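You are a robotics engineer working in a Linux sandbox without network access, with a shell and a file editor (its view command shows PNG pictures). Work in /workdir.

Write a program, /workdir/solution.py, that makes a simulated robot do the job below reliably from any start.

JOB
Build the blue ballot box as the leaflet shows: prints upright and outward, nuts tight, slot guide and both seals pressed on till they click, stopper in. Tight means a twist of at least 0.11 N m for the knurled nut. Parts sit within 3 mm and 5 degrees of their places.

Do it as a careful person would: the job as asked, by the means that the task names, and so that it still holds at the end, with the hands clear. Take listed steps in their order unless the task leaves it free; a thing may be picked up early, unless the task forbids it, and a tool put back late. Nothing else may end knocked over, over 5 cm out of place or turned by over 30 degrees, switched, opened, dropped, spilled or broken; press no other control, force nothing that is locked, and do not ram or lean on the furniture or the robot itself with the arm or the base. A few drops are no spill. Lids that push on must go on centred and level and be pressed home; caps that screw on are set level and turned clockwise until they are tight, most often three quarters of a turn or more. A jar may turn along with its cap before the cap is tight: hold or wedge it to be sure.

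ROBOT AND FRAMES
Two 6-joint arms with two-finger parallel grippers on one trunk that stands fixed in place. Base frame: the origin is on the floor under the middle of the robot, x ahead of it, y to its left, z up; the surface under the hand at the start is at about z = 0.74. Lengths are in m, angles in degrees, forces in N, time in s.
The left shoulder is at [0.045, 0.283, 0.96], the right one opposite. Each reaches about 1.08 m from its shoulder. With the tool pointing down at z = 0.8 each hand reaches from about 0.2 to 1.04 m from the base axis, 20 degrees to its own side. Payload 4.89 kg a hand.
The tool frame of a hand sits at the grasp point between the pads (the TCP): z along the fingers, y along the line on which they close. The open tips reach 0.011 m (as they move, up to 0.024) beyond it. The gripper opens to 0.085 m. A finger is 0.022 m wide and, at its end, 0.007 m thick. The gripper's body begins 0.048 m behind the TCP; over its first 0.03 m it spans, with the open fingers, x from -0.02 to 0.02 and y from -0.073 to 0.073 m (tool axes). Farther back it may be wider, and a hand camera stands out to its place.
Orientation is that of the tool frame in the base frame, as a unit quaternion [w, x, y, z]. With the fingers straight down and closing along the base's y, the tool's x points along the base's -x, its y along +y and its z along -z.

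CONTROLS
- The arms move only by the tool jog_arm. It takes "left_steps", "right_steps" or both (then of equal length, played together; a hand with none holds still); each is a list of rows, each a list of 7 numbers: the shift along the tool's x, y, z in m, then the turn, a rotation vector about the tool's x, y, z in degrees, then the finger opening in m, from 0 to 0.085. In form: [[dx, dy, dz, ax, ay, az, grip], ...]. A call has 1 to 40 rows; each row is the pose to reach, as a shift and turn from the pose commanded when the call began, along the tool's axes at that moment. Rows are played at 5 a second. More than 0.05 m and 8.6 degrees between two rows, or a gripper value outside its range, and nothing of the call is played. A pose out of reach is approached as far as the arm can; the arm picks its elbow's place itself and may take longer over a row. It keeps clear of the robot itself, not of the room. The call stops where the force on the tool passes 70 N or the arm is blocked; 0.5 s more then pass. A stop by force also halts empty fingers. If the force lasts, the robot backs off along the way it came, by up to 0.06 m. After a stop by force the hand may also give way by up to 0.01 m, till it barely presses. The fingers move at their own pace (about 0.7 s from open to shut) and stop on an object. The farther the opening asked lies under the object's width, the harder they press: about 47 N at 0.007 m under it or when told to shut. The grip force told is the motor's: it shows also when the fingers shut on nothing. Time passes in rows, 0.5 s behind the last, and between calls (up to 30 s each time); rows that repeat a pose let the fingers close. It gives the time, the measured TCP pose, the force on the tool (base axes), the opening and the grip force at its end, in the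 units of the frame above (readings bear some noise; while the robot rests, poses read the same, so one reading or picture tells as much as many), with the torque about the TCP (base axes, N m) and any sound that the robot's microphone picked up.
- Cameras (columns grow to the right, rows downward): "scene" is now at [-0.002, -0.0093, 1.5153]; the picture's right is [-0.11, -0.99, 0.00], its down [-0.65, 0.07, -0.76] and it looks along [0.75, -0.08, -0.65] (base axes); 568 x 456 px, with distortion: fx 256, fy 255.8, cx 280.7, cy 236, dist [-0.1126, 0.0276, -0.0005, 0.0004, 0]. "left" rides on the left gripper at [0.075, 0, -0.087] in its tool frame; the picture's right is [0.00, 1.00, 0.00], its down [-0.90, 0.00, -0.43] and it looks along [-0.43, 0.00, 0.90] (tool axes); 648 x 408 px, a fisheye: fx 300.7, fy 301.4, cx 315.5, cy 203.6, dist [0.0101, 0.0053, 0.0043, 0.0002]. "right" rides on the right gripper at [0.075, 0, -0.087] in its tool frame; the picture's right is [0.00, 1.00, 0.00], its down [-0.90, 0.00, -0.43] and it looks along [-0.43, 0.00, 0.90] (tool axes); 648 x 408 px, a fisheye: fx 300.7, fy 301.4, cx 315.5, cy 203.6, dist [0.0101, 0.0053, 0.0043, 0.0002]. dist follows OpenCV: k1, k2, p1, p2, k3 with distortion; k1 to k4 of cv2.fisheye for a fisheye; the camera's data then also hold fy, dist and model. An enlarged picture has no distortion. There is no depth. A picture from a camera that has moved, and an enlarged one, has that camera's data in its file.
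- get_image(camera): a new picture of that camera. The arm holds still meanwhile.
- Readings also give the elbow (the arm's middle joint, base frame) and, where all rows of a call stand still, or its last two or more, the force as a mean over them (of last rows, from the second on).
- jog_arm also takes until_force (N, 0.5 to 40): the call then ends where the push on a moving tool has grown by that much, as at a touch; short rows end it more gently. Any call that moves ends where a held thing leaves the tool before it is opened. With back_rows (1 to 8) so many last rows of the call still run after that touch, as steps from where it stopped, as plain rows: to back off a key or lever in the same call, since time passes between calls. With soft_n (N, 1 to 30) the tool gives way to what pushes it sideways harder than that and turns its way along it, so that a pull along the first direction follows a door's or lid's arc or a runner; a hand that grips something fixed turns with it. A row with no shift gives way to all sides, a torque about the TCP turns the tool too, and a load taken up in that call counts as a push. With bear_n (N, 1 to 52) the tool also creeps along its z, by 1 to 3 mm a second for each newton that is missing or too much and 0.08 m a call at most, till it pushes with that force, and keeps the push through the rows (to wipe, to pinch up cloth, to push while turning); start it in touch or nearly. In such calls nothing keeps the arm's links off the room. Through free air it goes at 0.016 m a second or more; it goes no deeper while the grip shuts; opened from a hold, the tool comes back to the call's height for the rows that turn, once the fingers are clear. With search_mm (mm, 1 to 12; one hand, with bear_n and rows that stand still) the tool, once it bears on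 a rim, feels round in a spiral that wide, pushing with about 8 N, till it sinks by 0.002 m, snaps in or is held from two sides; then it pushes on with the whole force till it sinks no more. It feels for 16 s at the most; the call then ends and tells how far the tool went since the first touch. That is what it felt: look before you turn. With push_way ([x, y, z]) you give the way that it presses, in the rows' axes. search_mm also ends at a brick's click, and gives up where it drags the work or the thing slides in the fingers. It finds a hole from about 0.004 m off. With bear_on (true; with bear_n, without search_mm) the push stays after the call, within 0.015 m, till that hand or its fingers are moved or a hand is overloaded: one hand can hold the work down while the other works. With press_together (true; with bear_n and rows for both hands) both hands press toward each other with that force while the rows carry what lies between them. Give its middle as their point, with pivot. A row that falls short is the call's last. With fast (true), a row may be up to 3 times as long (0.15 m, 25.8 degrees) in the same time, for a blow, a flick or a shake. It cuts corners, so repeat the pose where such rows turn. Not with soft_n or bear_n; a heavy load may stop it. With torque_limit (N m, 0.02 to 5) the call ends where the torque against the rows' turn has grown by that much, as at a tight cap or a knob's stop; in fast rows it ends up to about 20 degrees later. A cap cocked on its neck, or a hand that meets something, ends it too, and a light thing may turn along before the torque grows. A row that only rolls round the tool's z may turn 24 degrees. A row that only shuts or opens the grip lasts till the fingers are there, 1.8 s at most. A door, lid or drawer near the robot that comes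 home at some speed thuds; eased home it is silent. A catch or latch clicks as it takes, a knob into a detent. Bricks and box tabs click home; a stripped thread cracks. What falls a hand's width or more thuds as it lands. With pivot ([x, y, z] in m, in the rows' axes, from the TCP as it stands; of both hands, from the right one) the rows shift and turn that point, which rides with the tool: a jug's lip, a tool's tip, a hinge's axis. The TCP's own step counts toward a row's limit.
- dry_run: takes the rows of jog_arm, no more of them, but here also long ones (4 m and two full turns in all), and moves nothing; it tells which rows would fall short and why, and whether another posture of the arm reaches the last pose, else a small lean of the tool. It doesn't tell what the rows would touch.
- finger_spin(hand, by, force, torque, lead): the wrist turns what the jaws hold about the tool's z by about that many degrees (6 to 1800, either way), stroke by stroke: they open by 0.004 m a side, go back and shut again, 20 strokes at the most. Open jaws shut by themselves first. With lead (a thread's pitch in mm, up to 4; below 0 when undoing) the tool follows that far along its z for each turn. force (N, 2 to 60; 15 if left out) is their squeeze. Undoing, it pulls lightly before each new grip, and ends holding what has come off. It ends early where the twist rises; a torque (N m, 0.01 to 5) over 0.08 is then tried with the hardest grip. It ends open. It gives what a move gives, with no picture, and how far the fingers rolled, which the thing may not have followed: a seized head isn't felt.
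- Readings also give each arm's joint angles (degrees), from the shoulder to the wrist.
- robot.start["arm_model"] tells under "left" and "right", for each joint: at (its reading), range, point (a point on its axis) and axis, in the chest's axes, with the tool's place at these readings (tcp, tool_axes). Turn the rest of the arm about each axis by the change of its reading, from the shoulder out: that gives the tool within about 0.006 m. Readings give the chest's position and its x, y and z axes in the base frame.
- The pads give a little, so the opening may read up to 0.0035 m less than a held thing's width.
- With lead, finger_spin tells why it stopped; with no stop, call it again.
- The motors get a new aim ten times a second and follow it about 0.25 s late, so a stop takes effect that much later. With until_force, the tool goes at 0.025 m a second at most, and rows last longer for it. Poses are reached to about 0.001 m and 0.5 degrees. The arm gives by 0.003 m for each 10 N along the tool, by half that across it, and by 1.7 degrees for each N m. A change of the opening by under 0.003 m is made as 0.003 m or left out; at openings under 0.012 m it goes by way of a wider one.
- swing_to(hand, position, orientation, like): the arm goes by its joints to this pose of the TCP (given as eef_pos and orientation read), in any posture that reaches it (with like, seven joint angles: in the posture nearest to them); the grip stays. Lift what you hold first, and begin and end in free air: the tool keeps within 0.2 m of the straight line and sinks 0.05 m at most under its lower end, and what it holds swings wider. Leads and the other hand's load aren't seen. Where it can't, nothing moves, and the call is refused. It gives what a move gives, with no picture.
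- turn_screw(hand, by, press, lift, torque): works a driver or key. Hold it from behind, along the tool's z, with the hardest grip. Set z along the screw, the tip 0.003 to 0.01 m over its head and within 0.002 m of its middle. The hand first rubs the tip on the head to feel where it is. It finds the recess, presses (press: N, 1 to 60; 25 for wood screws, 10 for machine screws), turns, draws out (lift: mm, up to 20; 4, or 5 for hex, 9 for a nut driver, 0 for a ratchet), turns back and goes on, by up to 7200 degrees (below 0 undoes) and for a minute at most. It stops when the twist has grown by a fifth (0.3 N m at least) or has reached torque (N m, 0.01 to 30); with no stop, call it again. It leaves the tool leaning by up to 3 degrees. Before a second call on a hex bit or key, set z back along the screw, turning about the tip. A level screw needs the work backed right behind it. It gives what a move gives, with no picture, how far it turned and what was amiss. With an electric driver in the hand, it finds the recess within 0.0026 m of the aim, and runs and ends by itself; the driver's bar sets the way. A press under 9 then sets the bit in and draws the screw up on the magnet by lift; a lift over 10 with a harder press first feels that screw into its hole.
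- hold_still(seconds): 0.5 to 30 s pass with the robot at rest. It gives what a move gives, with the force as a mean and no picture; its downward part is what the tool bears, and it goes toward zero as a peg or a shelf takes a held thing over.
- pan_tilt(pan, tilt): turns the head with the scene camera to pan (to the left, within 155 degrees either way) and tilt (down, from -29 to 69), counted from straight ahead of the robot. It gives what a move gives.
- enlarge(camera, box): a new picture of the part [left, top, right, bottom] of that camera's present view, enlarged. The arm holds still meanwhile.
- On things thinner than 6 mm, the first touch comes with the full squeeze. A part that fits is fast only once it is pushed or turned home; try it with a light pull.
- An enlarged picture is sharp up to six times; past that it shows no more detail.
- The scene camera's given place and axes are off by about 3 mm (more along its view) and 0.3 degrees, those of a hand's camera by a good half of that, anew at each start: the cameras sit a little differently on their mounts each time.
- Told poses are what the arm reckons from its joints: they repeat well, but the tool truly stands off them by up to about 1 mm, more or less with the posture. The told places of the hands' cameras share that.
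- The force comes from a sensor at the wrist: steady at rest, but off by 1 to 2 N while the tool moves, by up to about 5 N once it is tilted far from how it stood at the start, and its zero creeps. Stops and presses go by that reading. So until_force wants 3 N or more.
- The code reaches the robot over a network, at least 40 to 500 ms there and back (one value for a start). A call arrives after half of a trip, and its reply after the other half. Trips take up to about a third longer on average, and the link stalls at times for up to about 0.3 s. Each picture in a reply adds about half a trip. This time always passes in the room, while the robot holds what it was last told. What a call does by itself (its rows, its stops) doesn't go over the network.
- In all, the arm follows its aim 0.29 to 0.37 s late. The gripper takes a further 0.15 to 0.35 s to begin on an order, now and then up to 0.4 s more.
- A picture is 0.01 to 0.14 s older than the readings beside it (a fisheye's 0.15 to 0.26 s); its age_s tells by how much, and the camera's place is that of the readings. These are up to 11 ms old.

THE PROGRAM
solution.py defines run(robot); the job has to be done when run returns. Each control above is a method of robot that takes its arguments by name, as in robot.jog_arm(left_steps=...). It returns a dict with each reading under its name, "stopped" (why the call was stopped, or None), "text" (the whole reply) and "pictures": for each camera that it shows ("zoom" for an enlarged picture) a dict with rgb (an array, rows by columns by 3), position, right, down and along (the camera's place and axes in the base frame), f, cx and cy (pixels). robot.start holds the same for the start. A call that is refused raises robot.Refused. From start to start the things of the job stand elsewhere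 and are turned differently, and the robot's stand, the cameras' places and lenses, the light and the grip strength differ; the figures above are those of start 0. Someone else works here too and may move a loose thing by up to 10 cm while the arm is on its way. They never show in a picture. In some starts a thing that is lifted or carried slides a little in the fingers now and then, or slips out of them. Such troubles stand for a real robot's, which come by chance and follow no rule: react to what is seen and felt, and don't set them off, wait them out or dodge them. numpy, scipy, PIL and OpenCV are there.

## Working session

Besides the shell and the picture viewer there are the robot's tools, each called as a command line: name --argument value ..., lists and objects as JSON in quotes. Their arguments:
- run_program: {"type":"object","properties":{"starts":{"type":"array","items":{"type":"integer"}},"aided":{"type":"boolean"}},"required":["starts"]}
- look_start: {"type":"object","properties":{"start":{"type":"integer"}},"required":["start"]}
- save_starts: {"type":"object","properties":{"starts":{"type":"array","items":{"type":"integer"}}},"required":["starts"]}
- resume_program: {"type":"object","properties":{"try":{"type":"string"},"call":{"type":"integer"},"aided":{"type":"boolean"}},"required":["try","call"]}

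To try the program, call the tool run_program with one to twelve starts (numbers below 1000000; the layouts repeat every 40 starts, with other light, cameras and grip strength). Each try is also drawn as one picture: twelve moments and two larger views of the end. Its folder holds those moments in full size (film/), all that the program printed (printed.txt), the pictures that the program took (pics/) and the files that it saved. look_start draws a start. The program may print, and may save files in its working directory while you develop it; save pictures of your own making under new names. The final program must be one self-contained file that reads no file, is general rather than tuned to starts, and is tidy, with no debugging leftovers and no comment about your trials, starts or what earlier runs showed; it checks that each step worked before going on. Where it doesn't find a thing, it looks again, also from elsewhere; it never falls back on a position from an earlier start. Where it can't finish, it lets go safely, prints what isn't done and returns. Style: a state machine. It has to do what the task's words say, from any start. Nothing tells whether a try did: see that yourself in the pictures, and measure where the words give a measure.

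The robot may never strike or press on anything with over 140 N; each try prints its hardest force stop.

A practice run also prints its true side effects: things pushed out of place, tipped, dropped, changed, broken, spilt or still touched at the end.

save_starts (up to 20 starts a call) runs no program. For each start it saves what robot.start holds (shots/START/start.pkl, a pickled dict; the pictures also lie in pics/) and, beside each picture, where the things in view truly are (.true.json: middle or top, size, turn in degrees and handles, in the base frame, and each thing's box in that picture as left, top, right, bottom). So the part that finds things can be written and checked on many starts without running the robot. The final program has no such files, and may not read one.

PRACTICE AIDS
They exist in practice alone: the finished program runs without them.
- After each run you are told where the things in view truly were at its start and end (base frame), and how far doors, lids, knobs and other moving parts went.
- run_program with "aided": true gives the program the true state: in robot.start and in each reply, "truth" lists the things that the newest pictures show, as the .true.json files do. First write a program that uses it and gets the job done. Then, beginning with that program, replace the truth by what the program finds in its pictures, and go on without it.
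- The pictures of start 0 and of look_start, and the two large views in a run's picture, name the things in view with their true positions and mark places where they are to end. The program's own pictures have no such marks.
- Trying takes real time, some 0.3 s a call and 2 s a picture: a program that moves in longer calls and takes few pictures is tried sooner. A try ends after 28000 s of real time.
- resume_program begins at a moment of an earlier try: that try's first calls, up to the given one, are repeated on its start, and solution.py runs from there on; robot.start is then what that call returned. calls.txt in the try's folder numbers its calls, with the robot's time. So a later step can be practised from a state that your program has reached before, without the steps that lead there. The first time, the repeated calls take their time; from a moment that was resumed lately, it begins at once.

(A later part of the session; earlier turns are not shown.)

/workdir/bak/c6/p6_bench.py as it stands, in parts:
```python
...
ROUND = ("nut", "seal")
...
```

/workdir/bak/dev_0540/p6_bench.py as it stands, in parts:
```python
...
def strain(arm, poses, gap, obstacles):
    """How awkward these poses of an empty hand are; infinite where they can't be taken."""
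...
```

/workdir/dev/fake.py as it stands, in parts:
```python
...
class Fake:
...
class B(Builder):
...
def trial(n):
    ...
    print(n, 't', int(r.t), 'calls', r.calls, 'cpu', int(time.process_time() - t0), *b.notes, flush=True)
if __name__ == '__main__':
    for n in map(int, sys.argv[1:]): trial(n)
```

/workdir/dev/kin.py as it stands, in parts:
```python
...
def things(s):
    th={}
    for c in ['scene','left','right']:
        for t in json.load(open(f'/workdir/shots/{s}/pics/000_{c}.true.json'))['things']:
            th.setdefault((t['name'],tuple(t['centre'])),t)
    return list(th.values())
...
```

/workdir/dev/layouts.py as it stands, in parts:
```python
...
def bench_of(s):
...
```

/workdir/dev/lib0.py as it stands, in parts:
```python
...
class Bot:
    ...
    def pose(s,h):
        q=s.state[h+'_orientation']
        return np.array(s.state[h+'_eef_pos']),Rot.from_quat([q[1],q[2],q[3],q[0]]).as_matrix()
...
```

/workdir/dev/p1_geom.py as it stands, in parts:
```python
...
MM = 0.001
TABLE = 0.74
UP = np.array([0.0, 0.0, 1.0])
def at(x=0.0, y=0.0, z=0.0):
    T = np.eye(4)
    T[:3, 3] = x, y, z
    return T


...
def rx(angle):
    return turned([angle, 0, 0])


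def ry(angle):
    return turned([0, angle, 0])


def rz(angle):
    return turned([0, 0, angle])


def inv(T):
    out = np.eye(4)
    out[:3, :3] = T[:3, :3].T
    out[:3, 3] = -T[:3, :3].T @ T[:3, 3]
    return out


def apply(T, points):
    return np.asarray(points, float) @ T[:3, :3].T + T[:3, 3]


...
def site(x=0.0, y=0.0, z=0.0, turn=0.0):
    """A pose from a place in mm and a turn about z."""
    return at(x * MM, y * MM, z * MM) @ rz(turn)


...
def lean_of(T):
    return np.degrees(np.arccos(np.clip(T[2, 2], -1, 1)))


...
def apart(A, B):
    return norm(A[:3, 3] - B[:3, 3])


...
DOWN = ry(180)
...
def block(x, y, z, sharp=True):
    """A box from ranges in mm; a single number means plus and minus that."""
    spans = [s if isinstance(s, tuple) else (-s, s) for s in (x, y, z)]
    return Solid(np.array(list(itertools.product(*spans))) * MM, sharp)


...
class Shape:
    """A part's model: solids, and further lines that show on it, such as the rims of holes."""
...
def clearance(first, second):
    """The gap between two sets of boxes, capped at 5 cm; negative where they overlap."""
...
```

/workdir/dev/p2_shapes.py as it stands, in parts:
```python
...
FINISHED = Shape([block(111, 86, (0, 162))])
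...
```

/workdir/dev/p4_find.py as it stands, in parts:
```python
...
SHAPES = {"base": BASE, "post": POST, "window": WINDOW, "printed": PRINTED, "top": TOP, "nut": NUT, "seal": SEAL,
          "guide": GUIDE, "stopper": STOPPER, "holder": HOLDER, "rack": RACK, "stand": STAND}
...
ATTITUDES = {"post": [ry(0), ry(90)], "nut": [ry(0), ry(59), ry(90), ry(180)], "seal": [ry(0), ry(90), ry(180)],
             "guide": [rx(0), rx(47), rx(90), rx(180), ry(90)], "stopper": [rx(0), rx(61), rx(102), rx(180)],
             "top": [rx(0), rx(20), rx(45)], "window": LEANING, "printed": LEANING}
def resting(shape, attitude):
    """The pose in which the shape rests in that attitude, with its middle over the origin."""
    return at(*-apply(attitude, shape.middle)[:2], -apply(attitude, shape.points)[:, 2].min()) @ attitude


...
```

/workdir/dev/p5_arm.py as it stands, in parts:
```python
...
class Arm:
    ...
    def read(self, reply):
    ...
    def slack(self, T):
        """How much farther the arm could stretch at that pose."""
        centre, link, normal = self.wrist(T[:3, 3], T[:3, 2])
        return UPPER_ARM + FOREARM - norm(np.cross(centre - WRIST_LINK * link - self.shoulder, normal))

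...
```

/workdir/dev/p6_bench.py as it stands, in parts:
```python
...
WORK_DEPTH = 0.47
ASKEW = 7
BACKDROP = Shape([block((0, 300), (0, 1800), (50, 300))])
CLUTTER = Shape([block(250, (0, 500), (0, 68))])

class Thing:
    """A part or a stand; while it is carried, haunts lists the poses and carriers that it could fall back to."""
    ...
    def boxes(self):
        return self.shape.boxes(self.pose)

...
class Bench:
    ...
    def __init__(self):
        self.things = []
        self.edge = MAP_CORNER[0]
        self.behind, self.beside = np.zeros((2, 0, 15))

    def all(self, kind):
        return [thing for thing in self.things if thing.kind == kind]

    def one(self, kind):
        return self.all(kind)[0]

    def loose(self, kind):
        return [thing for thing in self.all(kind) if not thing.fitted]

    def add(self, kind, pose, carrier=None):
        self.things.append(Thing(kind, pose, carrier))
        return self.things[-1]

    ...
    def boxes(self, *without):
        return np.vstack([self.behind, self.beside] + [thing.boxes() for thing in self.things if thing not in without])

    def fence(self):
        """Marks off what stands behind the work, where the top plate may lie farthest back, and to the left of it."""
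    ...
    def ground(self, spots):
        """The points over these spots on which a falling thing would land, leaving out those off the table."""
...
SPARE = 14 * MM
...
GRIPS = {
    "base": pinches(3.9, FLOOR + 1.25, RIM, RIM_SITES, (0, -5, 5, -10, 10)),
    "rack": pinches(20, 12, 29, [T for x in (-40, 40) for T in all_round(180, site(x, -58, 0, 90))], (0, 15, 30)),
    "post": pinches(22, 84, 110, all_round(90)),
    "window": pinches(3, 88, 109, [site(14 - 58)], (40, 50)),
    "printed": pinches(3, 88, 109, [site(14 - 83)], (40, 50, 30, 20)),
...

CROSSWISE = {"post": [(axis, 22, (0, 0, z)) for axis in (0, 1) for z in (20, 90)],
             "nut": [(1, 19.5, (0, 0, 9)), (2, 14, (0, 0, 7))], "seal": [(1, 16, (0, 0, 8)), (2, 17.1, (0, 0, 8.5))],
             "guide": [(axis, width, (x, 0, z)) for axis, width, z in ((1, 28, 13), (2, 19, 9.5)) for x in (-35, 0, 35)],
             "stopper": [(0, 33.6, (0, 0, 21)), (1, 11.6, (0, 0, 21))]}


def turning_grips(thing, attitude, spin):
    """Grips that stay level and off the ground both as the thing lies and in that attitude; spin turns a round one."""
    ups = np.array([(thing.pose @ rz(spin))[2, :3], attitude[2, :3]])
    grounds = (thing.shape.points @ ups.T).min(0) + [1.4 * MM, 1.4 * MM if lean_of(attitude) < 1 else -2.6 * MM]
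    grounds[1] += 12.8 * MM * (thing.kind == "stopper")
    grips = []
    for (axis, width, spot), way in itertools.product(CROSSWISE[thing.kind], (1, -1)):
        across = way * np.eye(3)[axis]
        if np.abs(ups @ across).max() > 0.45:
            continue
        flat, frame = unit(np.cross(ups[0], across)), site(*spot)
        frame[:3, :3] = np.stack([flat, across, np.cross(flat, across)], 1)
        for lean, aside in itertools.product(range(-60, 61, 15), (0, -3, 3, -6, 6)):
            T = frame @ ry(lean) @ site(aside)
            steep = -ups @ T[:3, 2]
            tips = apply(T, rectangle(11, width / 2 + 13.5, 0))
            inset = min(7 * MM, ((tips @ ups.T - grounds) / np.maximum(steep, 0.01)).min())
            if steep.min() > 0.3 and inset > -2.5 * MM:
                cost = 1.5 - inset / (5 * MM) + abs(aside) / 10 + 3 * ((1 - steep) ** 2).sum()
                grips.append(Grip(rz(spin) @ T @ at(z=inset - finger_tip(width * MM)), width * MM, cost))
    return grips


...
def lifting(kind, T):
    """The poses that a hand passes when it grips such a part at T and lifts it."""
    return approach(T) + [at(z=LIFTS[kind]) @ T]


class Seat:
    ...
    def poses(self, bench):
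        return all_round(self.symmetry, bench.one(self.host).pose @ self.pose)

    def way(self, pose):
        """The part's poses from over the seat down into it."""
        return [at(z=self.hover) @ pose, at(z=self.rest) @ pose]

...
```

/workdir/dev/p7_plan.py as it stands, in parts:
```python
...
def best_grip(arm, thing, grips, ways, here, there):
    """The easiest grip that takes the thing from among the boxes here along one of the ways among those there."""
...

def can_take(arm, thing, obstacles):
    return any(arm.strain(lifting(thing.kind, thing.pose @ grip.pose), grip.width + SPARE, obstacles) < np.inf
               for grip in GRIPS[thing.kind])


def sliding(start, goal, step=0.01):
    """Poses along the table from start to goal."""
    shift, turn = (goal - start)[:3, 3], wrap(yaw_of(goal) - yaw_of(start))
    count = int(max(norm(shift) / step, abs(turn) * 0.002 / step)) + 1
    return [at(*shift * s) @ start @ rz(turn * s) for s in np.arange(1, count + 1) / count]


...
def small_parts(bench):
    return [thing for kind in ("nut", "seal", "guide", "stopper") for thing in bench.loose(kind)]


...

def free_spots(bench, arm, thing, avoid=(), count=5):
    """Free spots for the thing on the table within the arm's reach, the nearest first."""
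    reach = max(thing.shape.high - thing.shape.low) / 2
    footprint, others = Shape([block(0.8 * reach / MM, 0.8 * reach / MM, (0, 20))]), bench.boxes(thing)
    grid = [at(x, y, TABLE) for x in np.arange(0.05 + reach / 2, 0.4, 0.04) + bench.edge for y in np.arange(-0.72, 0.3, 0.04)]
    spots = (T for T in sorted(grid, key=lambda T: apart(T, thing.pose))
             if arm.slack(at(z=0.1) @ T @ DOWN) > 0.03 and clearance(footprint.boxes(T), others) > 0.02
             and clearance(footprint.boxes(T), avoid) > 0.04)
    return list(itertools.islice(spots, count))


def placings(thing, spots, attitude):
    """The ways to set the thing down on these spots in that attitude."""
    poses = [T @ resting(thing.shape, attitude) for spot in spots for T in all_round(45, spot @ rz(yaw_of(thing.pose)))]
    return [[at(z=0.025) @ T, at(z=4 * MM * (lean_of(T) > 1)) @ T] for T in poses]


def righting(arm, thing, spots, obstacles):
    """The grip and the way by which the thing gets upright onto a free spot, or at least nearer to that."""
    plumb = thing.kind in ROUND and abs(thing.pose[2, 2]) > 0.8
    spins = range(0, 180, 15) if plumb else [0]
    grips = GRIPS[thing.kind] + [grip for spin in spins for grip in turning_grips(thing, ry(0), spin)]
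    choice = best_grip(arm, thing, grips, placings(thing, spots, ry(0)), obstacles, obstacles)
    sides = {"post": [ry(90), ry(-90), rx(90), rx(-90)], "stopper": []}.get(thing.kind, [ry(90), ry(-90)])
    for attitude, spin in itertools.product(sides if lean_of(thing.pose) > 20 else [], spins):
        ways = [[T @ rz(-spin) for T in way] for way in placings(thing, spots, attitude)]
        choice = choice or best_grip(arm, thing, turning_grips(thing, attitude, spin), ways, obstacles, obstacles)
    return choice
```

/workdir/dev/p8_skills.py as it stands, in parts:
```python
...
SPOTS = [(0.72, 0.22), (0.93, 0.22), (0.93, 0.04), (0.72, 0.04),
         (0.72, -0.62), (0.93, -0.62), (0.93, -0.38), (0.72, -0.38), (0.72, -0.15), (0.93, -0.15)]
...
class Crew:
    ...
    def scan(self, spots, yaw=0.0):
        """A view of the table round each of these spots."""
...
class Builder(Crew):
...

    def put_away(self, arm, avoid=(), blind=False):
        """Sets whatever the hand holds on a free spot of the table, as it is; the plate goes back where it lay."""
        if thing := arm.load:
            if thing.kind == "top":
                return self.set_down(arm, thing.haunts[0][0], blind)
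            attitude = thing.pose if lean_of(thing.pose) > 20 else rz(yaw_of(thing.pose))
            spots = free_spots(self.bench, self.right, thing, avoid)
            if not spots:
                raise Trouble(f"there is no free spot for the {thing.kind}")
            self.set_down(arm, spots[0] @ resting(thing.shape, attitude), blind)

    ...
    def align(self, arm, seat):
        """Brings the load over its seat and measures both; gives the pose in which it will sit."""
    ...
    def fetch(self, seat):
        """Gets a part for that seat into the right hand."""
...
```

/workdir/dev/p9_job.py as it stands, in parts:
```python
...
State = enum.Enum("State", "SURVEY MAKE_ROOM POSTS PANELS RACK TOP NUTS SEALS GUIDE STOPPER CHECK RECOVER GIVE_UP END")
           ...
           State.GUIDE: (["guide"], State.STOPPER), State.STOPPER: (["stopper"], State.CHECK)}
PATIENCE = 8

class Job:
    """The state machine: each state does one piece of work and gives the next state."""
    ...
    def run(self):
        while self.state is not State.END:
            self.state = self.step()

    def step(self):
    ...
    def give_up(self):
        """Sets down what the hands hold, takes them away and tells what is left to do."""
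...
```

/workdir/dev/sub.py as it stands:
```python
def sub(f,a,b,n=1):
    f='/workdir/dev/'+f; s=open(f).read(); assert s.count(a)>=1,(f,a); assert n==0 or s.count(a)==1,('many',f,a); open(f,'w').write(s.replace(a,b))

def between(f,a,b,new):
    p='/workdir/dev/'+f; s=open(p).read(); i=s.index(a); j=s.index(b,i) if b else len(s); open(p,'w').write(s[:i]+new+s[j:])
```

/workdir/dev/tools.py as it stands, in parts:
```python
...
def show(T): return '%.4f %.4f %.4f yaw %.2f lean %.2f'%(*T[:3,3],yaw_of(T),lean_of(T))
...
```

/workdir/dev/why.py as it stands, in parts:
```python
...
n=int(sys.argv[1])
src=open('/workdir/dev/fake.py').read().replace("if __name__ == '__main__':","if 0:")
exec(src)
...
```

```bash
sleep 200; cat /tmp/fa.txt /tmp/fb.txt | grep -v "is built" | cut -c1-170 | head -60
```

```text
0 t 1145 calls 352 cpu 8 ASIDE:nut SLIDE:base(-120,-24,0) post20 nut30 seal30
2 t 1116 calls 341 cpu 5 SLIDE:base(-48,0,0) top24
4 t 1192 calls 369 cpu 10 ASIDE:nut ASIDE:guide SLIDE:base(-72,-12,0) SLIDE:rack(0,0,5) rack15 seal20
6 t 1146 calls 352 cpu 6 guide15 ASIDE:guide SLIDE:base(-24,-24,0) post20
8 t 1106 calls 336 cpu 4
10 t 1163 calls 359 cpu 7 nut15 ASIDE:nut ASIDE:nut SLIDE:rack(0,0,5) rack15
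12 t 1099 calls 337 cpu 4
14 t 1163 calls 359 cpu 10 nut15 ASIDE:nut ASIDE:nut SLIDE:base(-12,0,0) nut20
16 t 1108 calls 339 cpu 8 SLIDE:base(-48,0,25) nut20 nut30
18 t 1156 calls 359 cpu 9 ASIDE:nut ASIDE:guide SLIDE:base(-60,-36,0)
20 t 1131 calls 351 cpu 9 ASIDE:nut SLIDE:base(-60,12,-5) post20
22 t 1142 calls 352 cpu 6 ASIDE:nut SLIDE:base(-12,0,0) seal20
24 t 1167 calls 364 cpu 35 ASIDE:nut ASIDE:seal SLIDE:base(-60,-84,-45) nut30
1 t 1149 calls 354 cpu 9 ASIDE:seal SLIDE:base(-72,-36,0) top12 nut20 nut20 nut20
3 t 1130 calls 345 cpu 6 SLIDE:base(-12,-12,5)
5 t 1111 calls 340 cpu 9 SLIDE:base(-12,12,0) nut30
7 t 1137 calls 351 cpu 9 ASIDE:guide SLIDE:base(-72,-84,5) nut30 nut20
9 t 1157 calls 362 cpu 9 ASIDE:nut ASIDE:guide SLIDE:base(-36,-12,0) nut20
11 t 1122 calls 341 cpu 6 SLIDE:rack(0,0,20) rack15 nut20
13 t 1124 calls 346 cpu 6 SLIDE:base(-24,0,15) seal20
15 t 1108 calls 340 cpu 6 SLIDE:base(-24,-12,0)
17 t 1122 calls 345 cpu 6 ASIDE:nut
19 t 1148 calls 353 cpu 9 nut30 ASIDE:nut SLIDE:base(-12,-24,0) post20 nut30
21 t 1153 calls 354 cpu 7 SLIDE:base(-36,0,0) guide30 ASIDE:guide post30 seal20
23 t 1097 calls 336 cpu 4
25 t 1094 calls 335 cpu 5 nut20
27 t 1156 calls 357 cpu 10 ASIDE:nut SLIDE:base(-84,-12,5) SLIDE:rack(-7,0,15) rack15 top20 seal30
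29 t 1179 calls 367 cpu 15 ASIDE:nut ASIDE:guide SLIDE:base(-120,-24,-15) SLIDE:rack(0,0,20) rack15 seal30
31 t 1106 calls 340 cpu 8 SLIDE:base(-12,-12,-25) nut30 nut20
33 t 1163 calls 359 cpu 9 ASIDE:nut SLIDE:base(-60,-24,0) post20 SLIDE:rack(0,0,5) rack15 printed50 top12 nut20 nut30 nut20
35 t 1165 calls 362 cpu 11 ASIDE:nut ASIDE:guide SLIDE:base(-72,-36,15)
37 t 1158 calls 355 cpu 6 SLIDE:base(-72,-36,0) SLIDE:rack(0,0,5) rack15 seal20
39 t 1138 calls 352 cpu 6 SLIDE:base(-120,0,-5) post20 SLIDE:rack(-7,0,15) rack15
```

```bash
cd /workdir; export OMP_NUM_THREADS=1; pkill -f fake.py; cat > /tmp/t.py <<'E'
import sys; sys.argv=['x']
exec(open('/workdir/dev/fake.py').read().replace("__name__ == '__main__'","False"))
_p=B.put_aside
def pa(s,t,a):
    print('aside',t.kind,show(t.pose),flush=True); _p(s,t,a); print('   ->',show(t.pose),flush=True)
B.put_aside=pa
_b=base_place
def base_place(*a):
    t=time.time(); r=_b(*a); print('base',show(r),round(time.time()-t),flush=True); return r
trial(26)
E
timeout 100 python3 /tmp/t.py | head -20
```

```text
base 0.7820 -0.1290 0.7400 yaw -153.00 lean 0.00 6
aside nut 0.6590 -0.1330 0.7400 yaw 62.00 lean 0.00
   -> 0.8029 0.0400 0.7400 yaw 62.00 lean 0.00
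base 0.7820 -0.1290 0.7400 yaw -153.00 lean 0.00 2
aside nut 0.8029 0.0400 0.7400 yaw 62.00 lean 0.00
   -> 0.8029 0.0400 0.7400 yaw 62.00 lean 0.00
base 0.7820 -0.1290 0.7400 yaw -153.00 lean 0.00 2
aside nut 0.8029 0.0400 0.7400 yaw 62.00 lean 0.00
   -> 0.8029 0.0400 0.7400 yaw 62.00 lean 0.00
base 0.7820 -0.1290 0.7400 yaw -153.00 lean 0.00 2
aside nut 0.8029 0.0400 0.7400 yaw 62.00 lean 0.00
   -> 0.8029 0.0400 0.7400 yaw 62.00 lean 0.00
base 0.7820 -0.1290 0.7400 yaw -153.00 lean 0.00 2
aside nut 0.8029 0.0400 0.7400 yaw 62.00 lean 0.00
   -> 0.8029 0.0400 0.7400 yaw 62.00 lean 0.00
base 0.7820 -0.1290 0.7400 yaw -153.00 lean 0.00 2
aside nut 0.8029 0.0400 0.7400 yaw 62.00 lean 0.00
   -> 0.8029 0.0400 0.7400 yaw 62.00 lean 0.00
base 0.7820 -0.1290 0.7400 yaw -153.00 lean 0.00 2
aside nut 0.8029 0.0400 0.7400 yaw 62.00 lean 0.00Traceback (most recent call last):
  File "<string>", line 71, in trial
  File "/workdir/dev/p9_job.py", line 25, in run
    self.state = self.step()
                 ~~~~~~~~~^^
  File "/workdir/dev/p9_job.py", line 31, in step
    return handlers.get(self.state, self.fit_next)()
           ~~~~~~~~~~~~~~~~~~~~~~~~~~~~~~~~~~~~~~~^^
  File "/workdir/dev/p9_job.py", line 55, in make_room
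    self.builder.put_aside(thing, avoid)
    ~~~~~~~~~~~~~~~~~~~~~~^^^^^^^^^^^^^^
  File "/tmp/t.py", line 5, in pa
    print('aside',t.kind,show(t.pose),flush=True); _p(s,t,a); print('   ->',show(t.pose),flush=True)
                                                              ~~~~~^^^^^^^^^^^^^^^^^^^^^^^^^^^^^^^^^
BrokenPipeError: [Errno 32] Broken pipe
Traceback (most recent call last):
  File "/tmp/t.py", line 10, in <module>
    trial(26)
    ~~~~~^^^^
  File "<string>", line 73, in trial
BrokenPipeError: [Errno 32] Broken pipe
Exception ignored on flushing sys.stdout:
BrokenPipeError: [Errno 32] Broken pipe
```

```bash
cd /workdir; export OMP_NUM_THREADS=1; python3 - <<'E'
exec(open('/workdir/dev/sub.py').read())
between('p7_plan.py',"def free_spots(","def placings(",'''def free_spots(bench, arm, thing, avoid, count=5):
    """Free spots on the table from which the arm can take the thing whichever way it is turned, the nearest first."""
    half = max(thing.shape.high - thing.shape.low) / 2
    footprint = Shape([block(0.8 * half / MM, 0.8 * half / MM, (0, 20))])
    others = np.vstack([bench.boxes(thing), avoid])

    def is_free(T):
        return (arm.slack(at(z=0.1) @ T @ DOWN) > 0.03 and clearance(footprint.boxes(T), others) > 0.025
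                and all(can_take(arm, Thing(thing.kind, T @ rz(turn)), others) for turn in (0, 45, 90, 135)))

    grid = [at(bench.edge + x, y, TABLE) for x in np.arange(0.05 + half / 2, 0.4, 0.04) for y in np.arange(-0.72, 0.3, 0.04)]
    return list(itertools.islice(filter(is_free, sorted(grid, key=lambda T: apart(T, thing.pose))), count))


''')
sub('p8_skills.py',"def put_away(self, arm, avoid=(), blind=False):","def put_away(self, arm, avoid=NOTHING, blind=False):")
sub('p6_bench.py',"        self.behind, self.beside = np.zeros((2, 0, 15))\n","        self.behind = self.beside = NOTHING\n")
sub('p6_bench.py',"ASKEW = 7\n","ASKEW = 7\nNOTHING = np.zeros((0, 15))\n")
sub('p9_job.py','''        while self.state is not State.END:
            self.state = self.step()
''','''        for count in itertools.count():
            if self.state is State.END:
                break
            self.state = self.step() if count < MOST_STEPS else self.give_up()
''')
sub('p9_job.py',"PATIENCE = 8","PATIENCE, MOST_STEPS = 8, 150")
E
cat > dev/fakedrop.py <<'E'
"""Offline check of righting: a part lies at a random place in some attitude."""
import sys; args=sys.argv[1:]; sys.argv=['x']
exec(open('/workdir/dev/fake.py').read().replace("__name__ == '__main__'","False"))
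def case(n,kind,att):
    r = Fake(n); job = Job(r); b = job.builder = B(r); b.notes = []; r.arms = dict(left=b.left, right=b.right)
    b.scan(SPOTS); bench = job.bench = b.bench = bench_of(n); bench.edge = float(np.clip(bench.one('holder').pose[0, 3] - 0.11, 0.55, 0.64)); bench.fence()
    rng=np.random.default_rng(n+int(lean_of(att))); base=bench.one('base'); base.pose=base_place(bench,b.right,job.seats)
    for t in small_parts(bench):
        if clearance(t.boxes(),FINISHED.boxes(base.pose))<0.01: bench.things.remove(t)
    for seat in job.seats:
        if seat.kind==kind or (seat.kind=='nut' and kind!='post'): break
        t=bench.loose(seat.kind)[0]; t.pose=seat.poses(bench)[0]; t.fitted=True; t.carrier=base
    for t in bench.loose(kind): bench.things.remove(t)
    while True:
        c=base.pose[:2,3]+(rng.uniform([-.14,-.05],[.1,.35]) if kind=='post' else rng.uniform([-.17,-.3],[.13,.15]))
        g=bench.ground(c[None])
        if not len(g) or c[0]<bench.edge+0.02: continue
        P=at(*g[0])@at(z=2e-4)@rz(rng.uniform(0,360))@resting(SHAPES[kind],att)
        if clearance(SHAPES[kind].boxes(P),bench.boxes())>0: break
    t=bench.add(kind,P); seat=next(s for s in job.seats if s.kind==kind); t0=time.process_time()
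    if kind=='stopper': bench.add('guide',bench.one('top').pose@site(0,-32,-3)); bench.things.remove(bench.one('guide')) if len(bench.all('guide'))>1 else 0
    room=clearance(SHAPES[kind].boxes(P)[:1],FINISHED.boxes(base.pose))
    try: b.fetch(seat); b.align(b.right,seat); res='ok'
    except Trouble as e: res='FAIL '+str(e)
    print(n,kind,round(lean_of(att)),np.round(apply(inv(base.pose),g[0])*1000).astype(int),'x %.2f y %.2f'%tuple(c),res,'cpu',int(time.process_time()-t0),*b.notes,flush=True)
for n in range(int(args[1]),int(args[2])):
    for kind in args[0].split(','):
        for att in ATTITUDES[kind][1:]+ATTITUDES[kind][:1]*(kind in ROUND):
            if not (kind=='guide' and abs(att[2,0])>0.9): case(n,kind,att)
E
timeout 60 python3 dev/fake.py 26 36 38 | grep -v built; (timeout 450 python3 dev/fakedrop.py post,nut,seal 0 8 > /tmp/a.txt 2>&1 & timeout 450 python3 dev/fakedrop.py guide,stopper 0 8 > /tmp/b.txt 2>&1; wait); cat /tmp/a.txt /tmp/b.txt | awk '{k=$2" "$3; n[k]++; if ($0 ~ / ok /) o[k]++} END{for (k in n) print k, o[k]+0"/"n[k]}' | sort | tr '\n' ';'; echo; grep -v " ok " /tmp/a.txt /tmp/b.txt | grep -v "stopper 180" | cut -c12-150 | head -40
```

```text
26 t 1171 calls 364 cpu 19 ASIDE:nut ASIDE:nut SLIDE:base(-132,-12,5) post20 top12 nut20 nut20
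36 t 1200 calls 371 cpu 11 ASIDE:nut nut20 ASIDE:nut post20 post30 nut30 stopper30 ASIDE:stopper
38 t 1156 calls 356 cpu 7 SLIDE:base(-36,-36,-15) nut30 stopper45 ASIDE:stopper
guide 180 7/8;guide 47 0/8;guide 90 8/8;nut 0 7/8;nut 180 5/8;nut 59 5/8;nut 90 6/8;post 90 5/8;seal 0 7/8;seal 180 7/8;seal 90 5/8;stopper 102 0/8;stopper 180 0/8;stopper 61 6/8;
0 post 90 [ -20 -139    0] x 0.66 y -0.14 FAIL the right hand can't get at the post cpu 4 ASIDE:post ASIDE:post ASIDE:post ASIDE:post ASIDE
1 seal 90 [ 63 123   0] x 0.72 y -0.11 FAIL the right hand can't get at the seal cpu 4 seal15 ASIDE:seal ASIDE:seal ASIDE:seal ASIDE:seal A
2 nut 59 [ 69  29 124] x 0.77 y -0.18 FAIL no hand can get at the nut cpu 3
2 nut 180 [-82 180   0] x 0.71 y -0.38 FAIL the right hand can't get at the nut cpu 12 nut45 ASIDE:nut nut15 ASIDE:nut ASIDE:nut ASIDE:nut 
3 post 90 [160 108   0] x 0.87 y 0.05 FAIL no hand can get at the post cpu 0
3 nut 90 [  89 -105    0] x 0.90 y -0.17 FAIL the right hand can't get at the nut cpu 5 nut45 ASIDE:nut nut30 ASIDE:nut ASIDE:nut ASIDE:nut
3 seal 90 [  89 -105    0] x 0.90 y -0.17 FAIL the right hand can't get at the seal cpu 6 seal45 ASIDE:seal seal30 ASIDE:seal ASIDE:seal AS
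4 nut 180 [  14 -168    0] x 0.64 y -0.17 FAIL no hand can get at the nut cpu 2 nut45 ASIDE:nut
4 nut 0 [ 85 102   0] x 0.91 y -0.21 FAIL no hand can get at the nut cpu 2
4 seal 0 [ 85 102   0] x 0.91 y -0.21 FAIL no hand can get at the seal cpu 4
5 post 90 [-253  -71    0] x 0.73 y 0.07 FAIL no hand can get at the post cpu 0
5 nut 59 [ 64 113   0] x 0.92 y -0.25 FAIL no hand can get at the nut cpu 1
5 nut 90 [ -50 -121    0] x 0.68 y -0.13 FAIL the right hand can't get at the nut cpu 4 nut30 ASIDE:nut ASIDE:nut ASIDE:nut ASIDE:nut ASIDE
5 nut 180 [  58 -104    0] x 0.70 y -0.24 FAIL the right hand can't get at the nut cpu 4 nut30 ASIDE:nut nut15 ASIDE:nut ASIDE:nut ASIDE:nu
5 seal 90 [115 -56   0] x 0.75 y -0.30 FAIL the right hand has no free way cpu 1 seal30 ASIDE:seal
5 seal 180 [  58 -104    0] x 0.70 y -0.24 FAIL the right hand has no free way cpu 1 seal60 ASIDE:seal
7 nut 59 [  7 108   0] x 0.93 y -0.16 FAIL no hand can get at the nut cpu 1
0 guide 47 [-151 -121    0] x 0.66 y -0.00 FAIL no hand can get at the guide cpu 0
0 stopper 102 [  21 -126    0] x 0.68 y -0.18 FAIL no hand can get at the stopper cpu 0
1 guide 47 [-27  60 124] x 0.74 y -0.22 FAIL no hand can get at the guide cpu 0
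1 stopper 102 [-37  75 124] x 0.72 y -0.22 FAIL no hand can get at the stopper cpu 0
2 guide 47 [  0  70 124] x 0.77 y -0.26 FAIL no hand can get at the guide cpu 0
2 stopper 61 [-122  133    0] x 0.77 y -0.39 FAIL no hand can get at the stopper cpu 0
2 stopper 102 [-28 -77 124] x 0.91 y -0.21 FAIL no hand can get at the stopper cpu 0
3 guide 47 [ 92  39 124] x 0.84 y -0.04 FAIL no hand can get at the guide cpu 0
3 guide 180 [-111  107    0] x 0.63 y -0.07 FAIL the right hand has no free way cpu 0 guide30 ASIDE:guide
3 stopper 102 [ 83 122   0] x 0.80 y 0.03 FAIL no hand can get at the stopper cpu 0
4 guide 47 [176  89   0] x 0.91 y -0.30 FAIL no hand can get at the guide cpu 0
4 stopper 61 [  44 -164    0] x 0.65 y -0.20 FAIL no hand can get at the stopper cpu 0
4 stopper 102 [296  84   0] x 0.93 y -0.42 FAIL no hand can get at the stopper cpu 0
5 guide 47 [  52 -168    0] x 0.63 y -0.23 FAIL no hand can get at the guide cpu 0
5 stopper 102 [174 123   0] x 0.93 y -0.36 FAIL no hand can get at the stopper cpu 0
6 guide 47 [-268  -64    0] x 0.91 y -0.38 FAIL no hand can get at the guide cpu 0
6 stopper 102 [-178   97    0] x 0.74 y -0.32 FAIL no hand can get at the stopper cpu 0
7 guide 47 [244 -12   0] x 0.85 y -0.42 FAIL no hand can get at the guide cpu 0
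7 stopper 102 [ 18 -75 124] x 0.75 y -0.21 FAIL no hand can get at the stopper cpu 0
```

```bash
cd /workdir; export OMP_NUM_THREADS=1; python3 - <<'E'
exec(open('/workdir/dev/sub.py').read())
sub('p6_bench.py','"stopper": [(0, 33.6, (0, 0, 21)), (1, 11.6, (0, 0, 21))]}','"stopper": [(0, 33.6, (0, 0, 21)), (0, 33.6, (0, 0, 24.5)), (1, 11.6, (0, 0, 21))]}')
sub('p6_bench.py','for z in (20, 90)]','for z in (20, 55, 90)]')
between('p7_plan.py',"def can_take(","def sliding(",'''def can_take(arm, thing, obstacles, grips=None):
    return any(arm.strain(lifting(thing.kind, thing.pose @ grip.pose), grip.width + SPARE, obstacles) < np.inf
               for grip in grips or GRIPS[thing.kind])


''')
between('p7_plan.py',"def righting(",None,'''def righting(arm, thing, spots, obstacles):
    """The grip and the way by which the thing gets upright onto a free spot, or to where it can be set upright from."""
    spins = range(0, 180, 15) if thing.kind in ROUND and abs(thing.pose[2, 2]) > 0.8 else [0]
    grips = GRIPS[thing.kind] + [grip for spin in spins for grip in turning_grips(thing, ry(0), spin)]
    choice = best_grip(arm, thing, grips, placings(thing, spots, ry(0)), obstacles, obstacles)
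    for attitude in HALFWAY.get(thing.kind, [ry(90), ry(-90)]):
        if not choice and lean_of(thing.pose) > 20:
            onward = sorted(turning_grips(Thing(thing.kind, attitude), ry(0), 0), key=lambda grip: grip.cost)[:8]
            ways = [way for way in placings(thing, spots, attitude) if can_take(arm, Thing(thing.kind, way[-1]), obstacles, onward)]
            for spin in spins if ways else ():
                spun = [[T @ rz(-spin) for T in way] for way in ways]
                choice = choice or best_grip(arm, thing, turning_grips(thing, attitude, spin), spun, obstacles, obstacles)
    return choice
''')
sub('p6_bench.py','def turning_grips(','HALFWAY = {"post": [ry(90), ry(-90), rx(90), rx(-90)], "stopper": [rx(102), rx(-102)]}\n\n\ndef turning_grips(')
sub('p6_bench.py','(1, 11.6, (0, 0, 21))]}\n\n\nHALFWAY','(1, 11.6, (0, 0, 21))]}\nHALFWAY')
sub('p6_bench.py','''    grounds = (thing.shape.points @ ups.T).min(0) + [1.4 * MM, 1.4 * MM if lean_of(attitude) < 1 else -2.6 * MM]
    grounds[1] += 12.8 * MM * (thing.kind == "stopper")
''','''    grounds = (thing.shape.points @ ups.T).min(0) + [1.4 * MM, 1.4 * MM if lean_of(attitude) < 1 else -2.6 * MM]
    if thing.kind == "stopper":
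        ups, grounds = np.vstack([ups, UP]), np.append(grounds, 14.2 * MM)
''')
sub('p7_plan.py',"def free_spots(bench, arm, thing, avoid, count=5):","def free_spots(bench, arm, thing, avoid, count=10):")
E
cat > dev/fd.sh <<'E'
cd /workdir; export OMP_NUM_THREADS=1
(timeout 550 python3 dev/fakedrop.py $1 $2 $3 > /tmp/a.txt 2>&1 & timeout 550 python3 dev/fakedrop.py $1 $3 $4 > /tmp/b.txt 2>&1; wait); cat /tmp/a.txt /tmp/b.txt | awk '{k=$2" "$3; n[k]++; if ($0 ~ / ok /) o[k]++} END{for (k in n) print k, o[k]+0"/"n[k]}' | sort | tr '\n' ';'; echo; grep -v " ok " /tmp/a.txt /tmp/b.txt | grep -v "stopper 180" | grep -v "guide 47" | cut -c12-130 | head -30
E
sh dev/fd.sh post,nut,seal,guide,stopper 0 4 8
```

```text
guide 180 7/8;guide 47 0/8;guide 90 8/8;nut 0 7/8;nut 180 6/8;nut 59 5/8;nut 90 8/8;post 90 7/8;seal 0 7/8;seal 180 5/8;seal 90 6/8;stopper 102 3/8;stopper 180 0/8;stopper 61 7/8;
1 nut 180 [ -4 -74 124] x 0.87 y -0.25 FAIL no hand can get at the nut cpu 6
1 seal 90 [ 63 123   0] x 0.72 y -0.11 FAIL the right hand can't get at the seal cpu 14 seal15 ASIDE:seal ASIDE:seal AS
1 seal 180 [ -4 -74 124] x 0.87 y -0.25 FAIL no hand can get at the seal cpu 9
2 nut 59 [ 69  29 124] x 0.77 y -0.18 FAIL no hand can get at the nut cpu 7
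2 stopper 61 [-122  133    0] x 0.77 y -0.39 FAIL no hand can get at the stopper cpu 1
2 stopper 102 [-28 -77 124] x 0.91 y -0.21 FAIL no hand can get at the stopper cpu 1
3 post 90 [160 108   0] x 0.87 y 0.05 FAIL no hand can get at the post cpu 2
3 guide 180 [-111  107    0] x 0.63 y -0.07 FAIL the right hand has no free way cpu 1 guide30 ASIDE:guide
3 stopper 102 [ 83 122   0] x 0.80 y 0.03 FAIL no hand can get at the stopper cpu 1
4 nut 0 [ 85 102   0] x 0.91 y -0.21 FAIL no hand can get at the nut cpu 2
4 seal 0 [ 85 102   0] x 0.91 y -0.21 FAIL no hand can get at the seal cpu 4
4 stopper 102 [296  84   0] x 0.93 y -0.42 FAIL no hand can get at the stopper cpu 1
5 nut 59 [ 64 113   0] x 0.92 y -0.25 FAIL no hand can get at the nut cpu 2
5 seal 90 [115 -56   0] x 0.75 y -0.30 FAIL the right hand has no free way cpu 2 seal30 ASIDE:seal
5 seal 180 [  58 -104    0] x 0.70 y -0.24 FAIL the right hand has no free way cpu 2 seal60 ASIDE:seal
5 stopper 102 [174 123   0] x 0.93 y -0.36 FAIL no hand can get at the stopper cpu 1
6 nut 180 [-33 -41 124] x 0.85 y -0.16 FAIL no hand can get at the nut cpu 6
6 seal 180 [-33 -41 124] x 0.85 y -0.16 FAIL no hand can get at the seal cpu 7
7 nut 59 [  7 108   0] x 0.93 y -0.16 FAIL no hand can get at the nut cpu 4
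7 stopper 102 [ 18 -75 124] x 0.75 y -0.21 FAIL no hand can get at the stopper cpu 1
```

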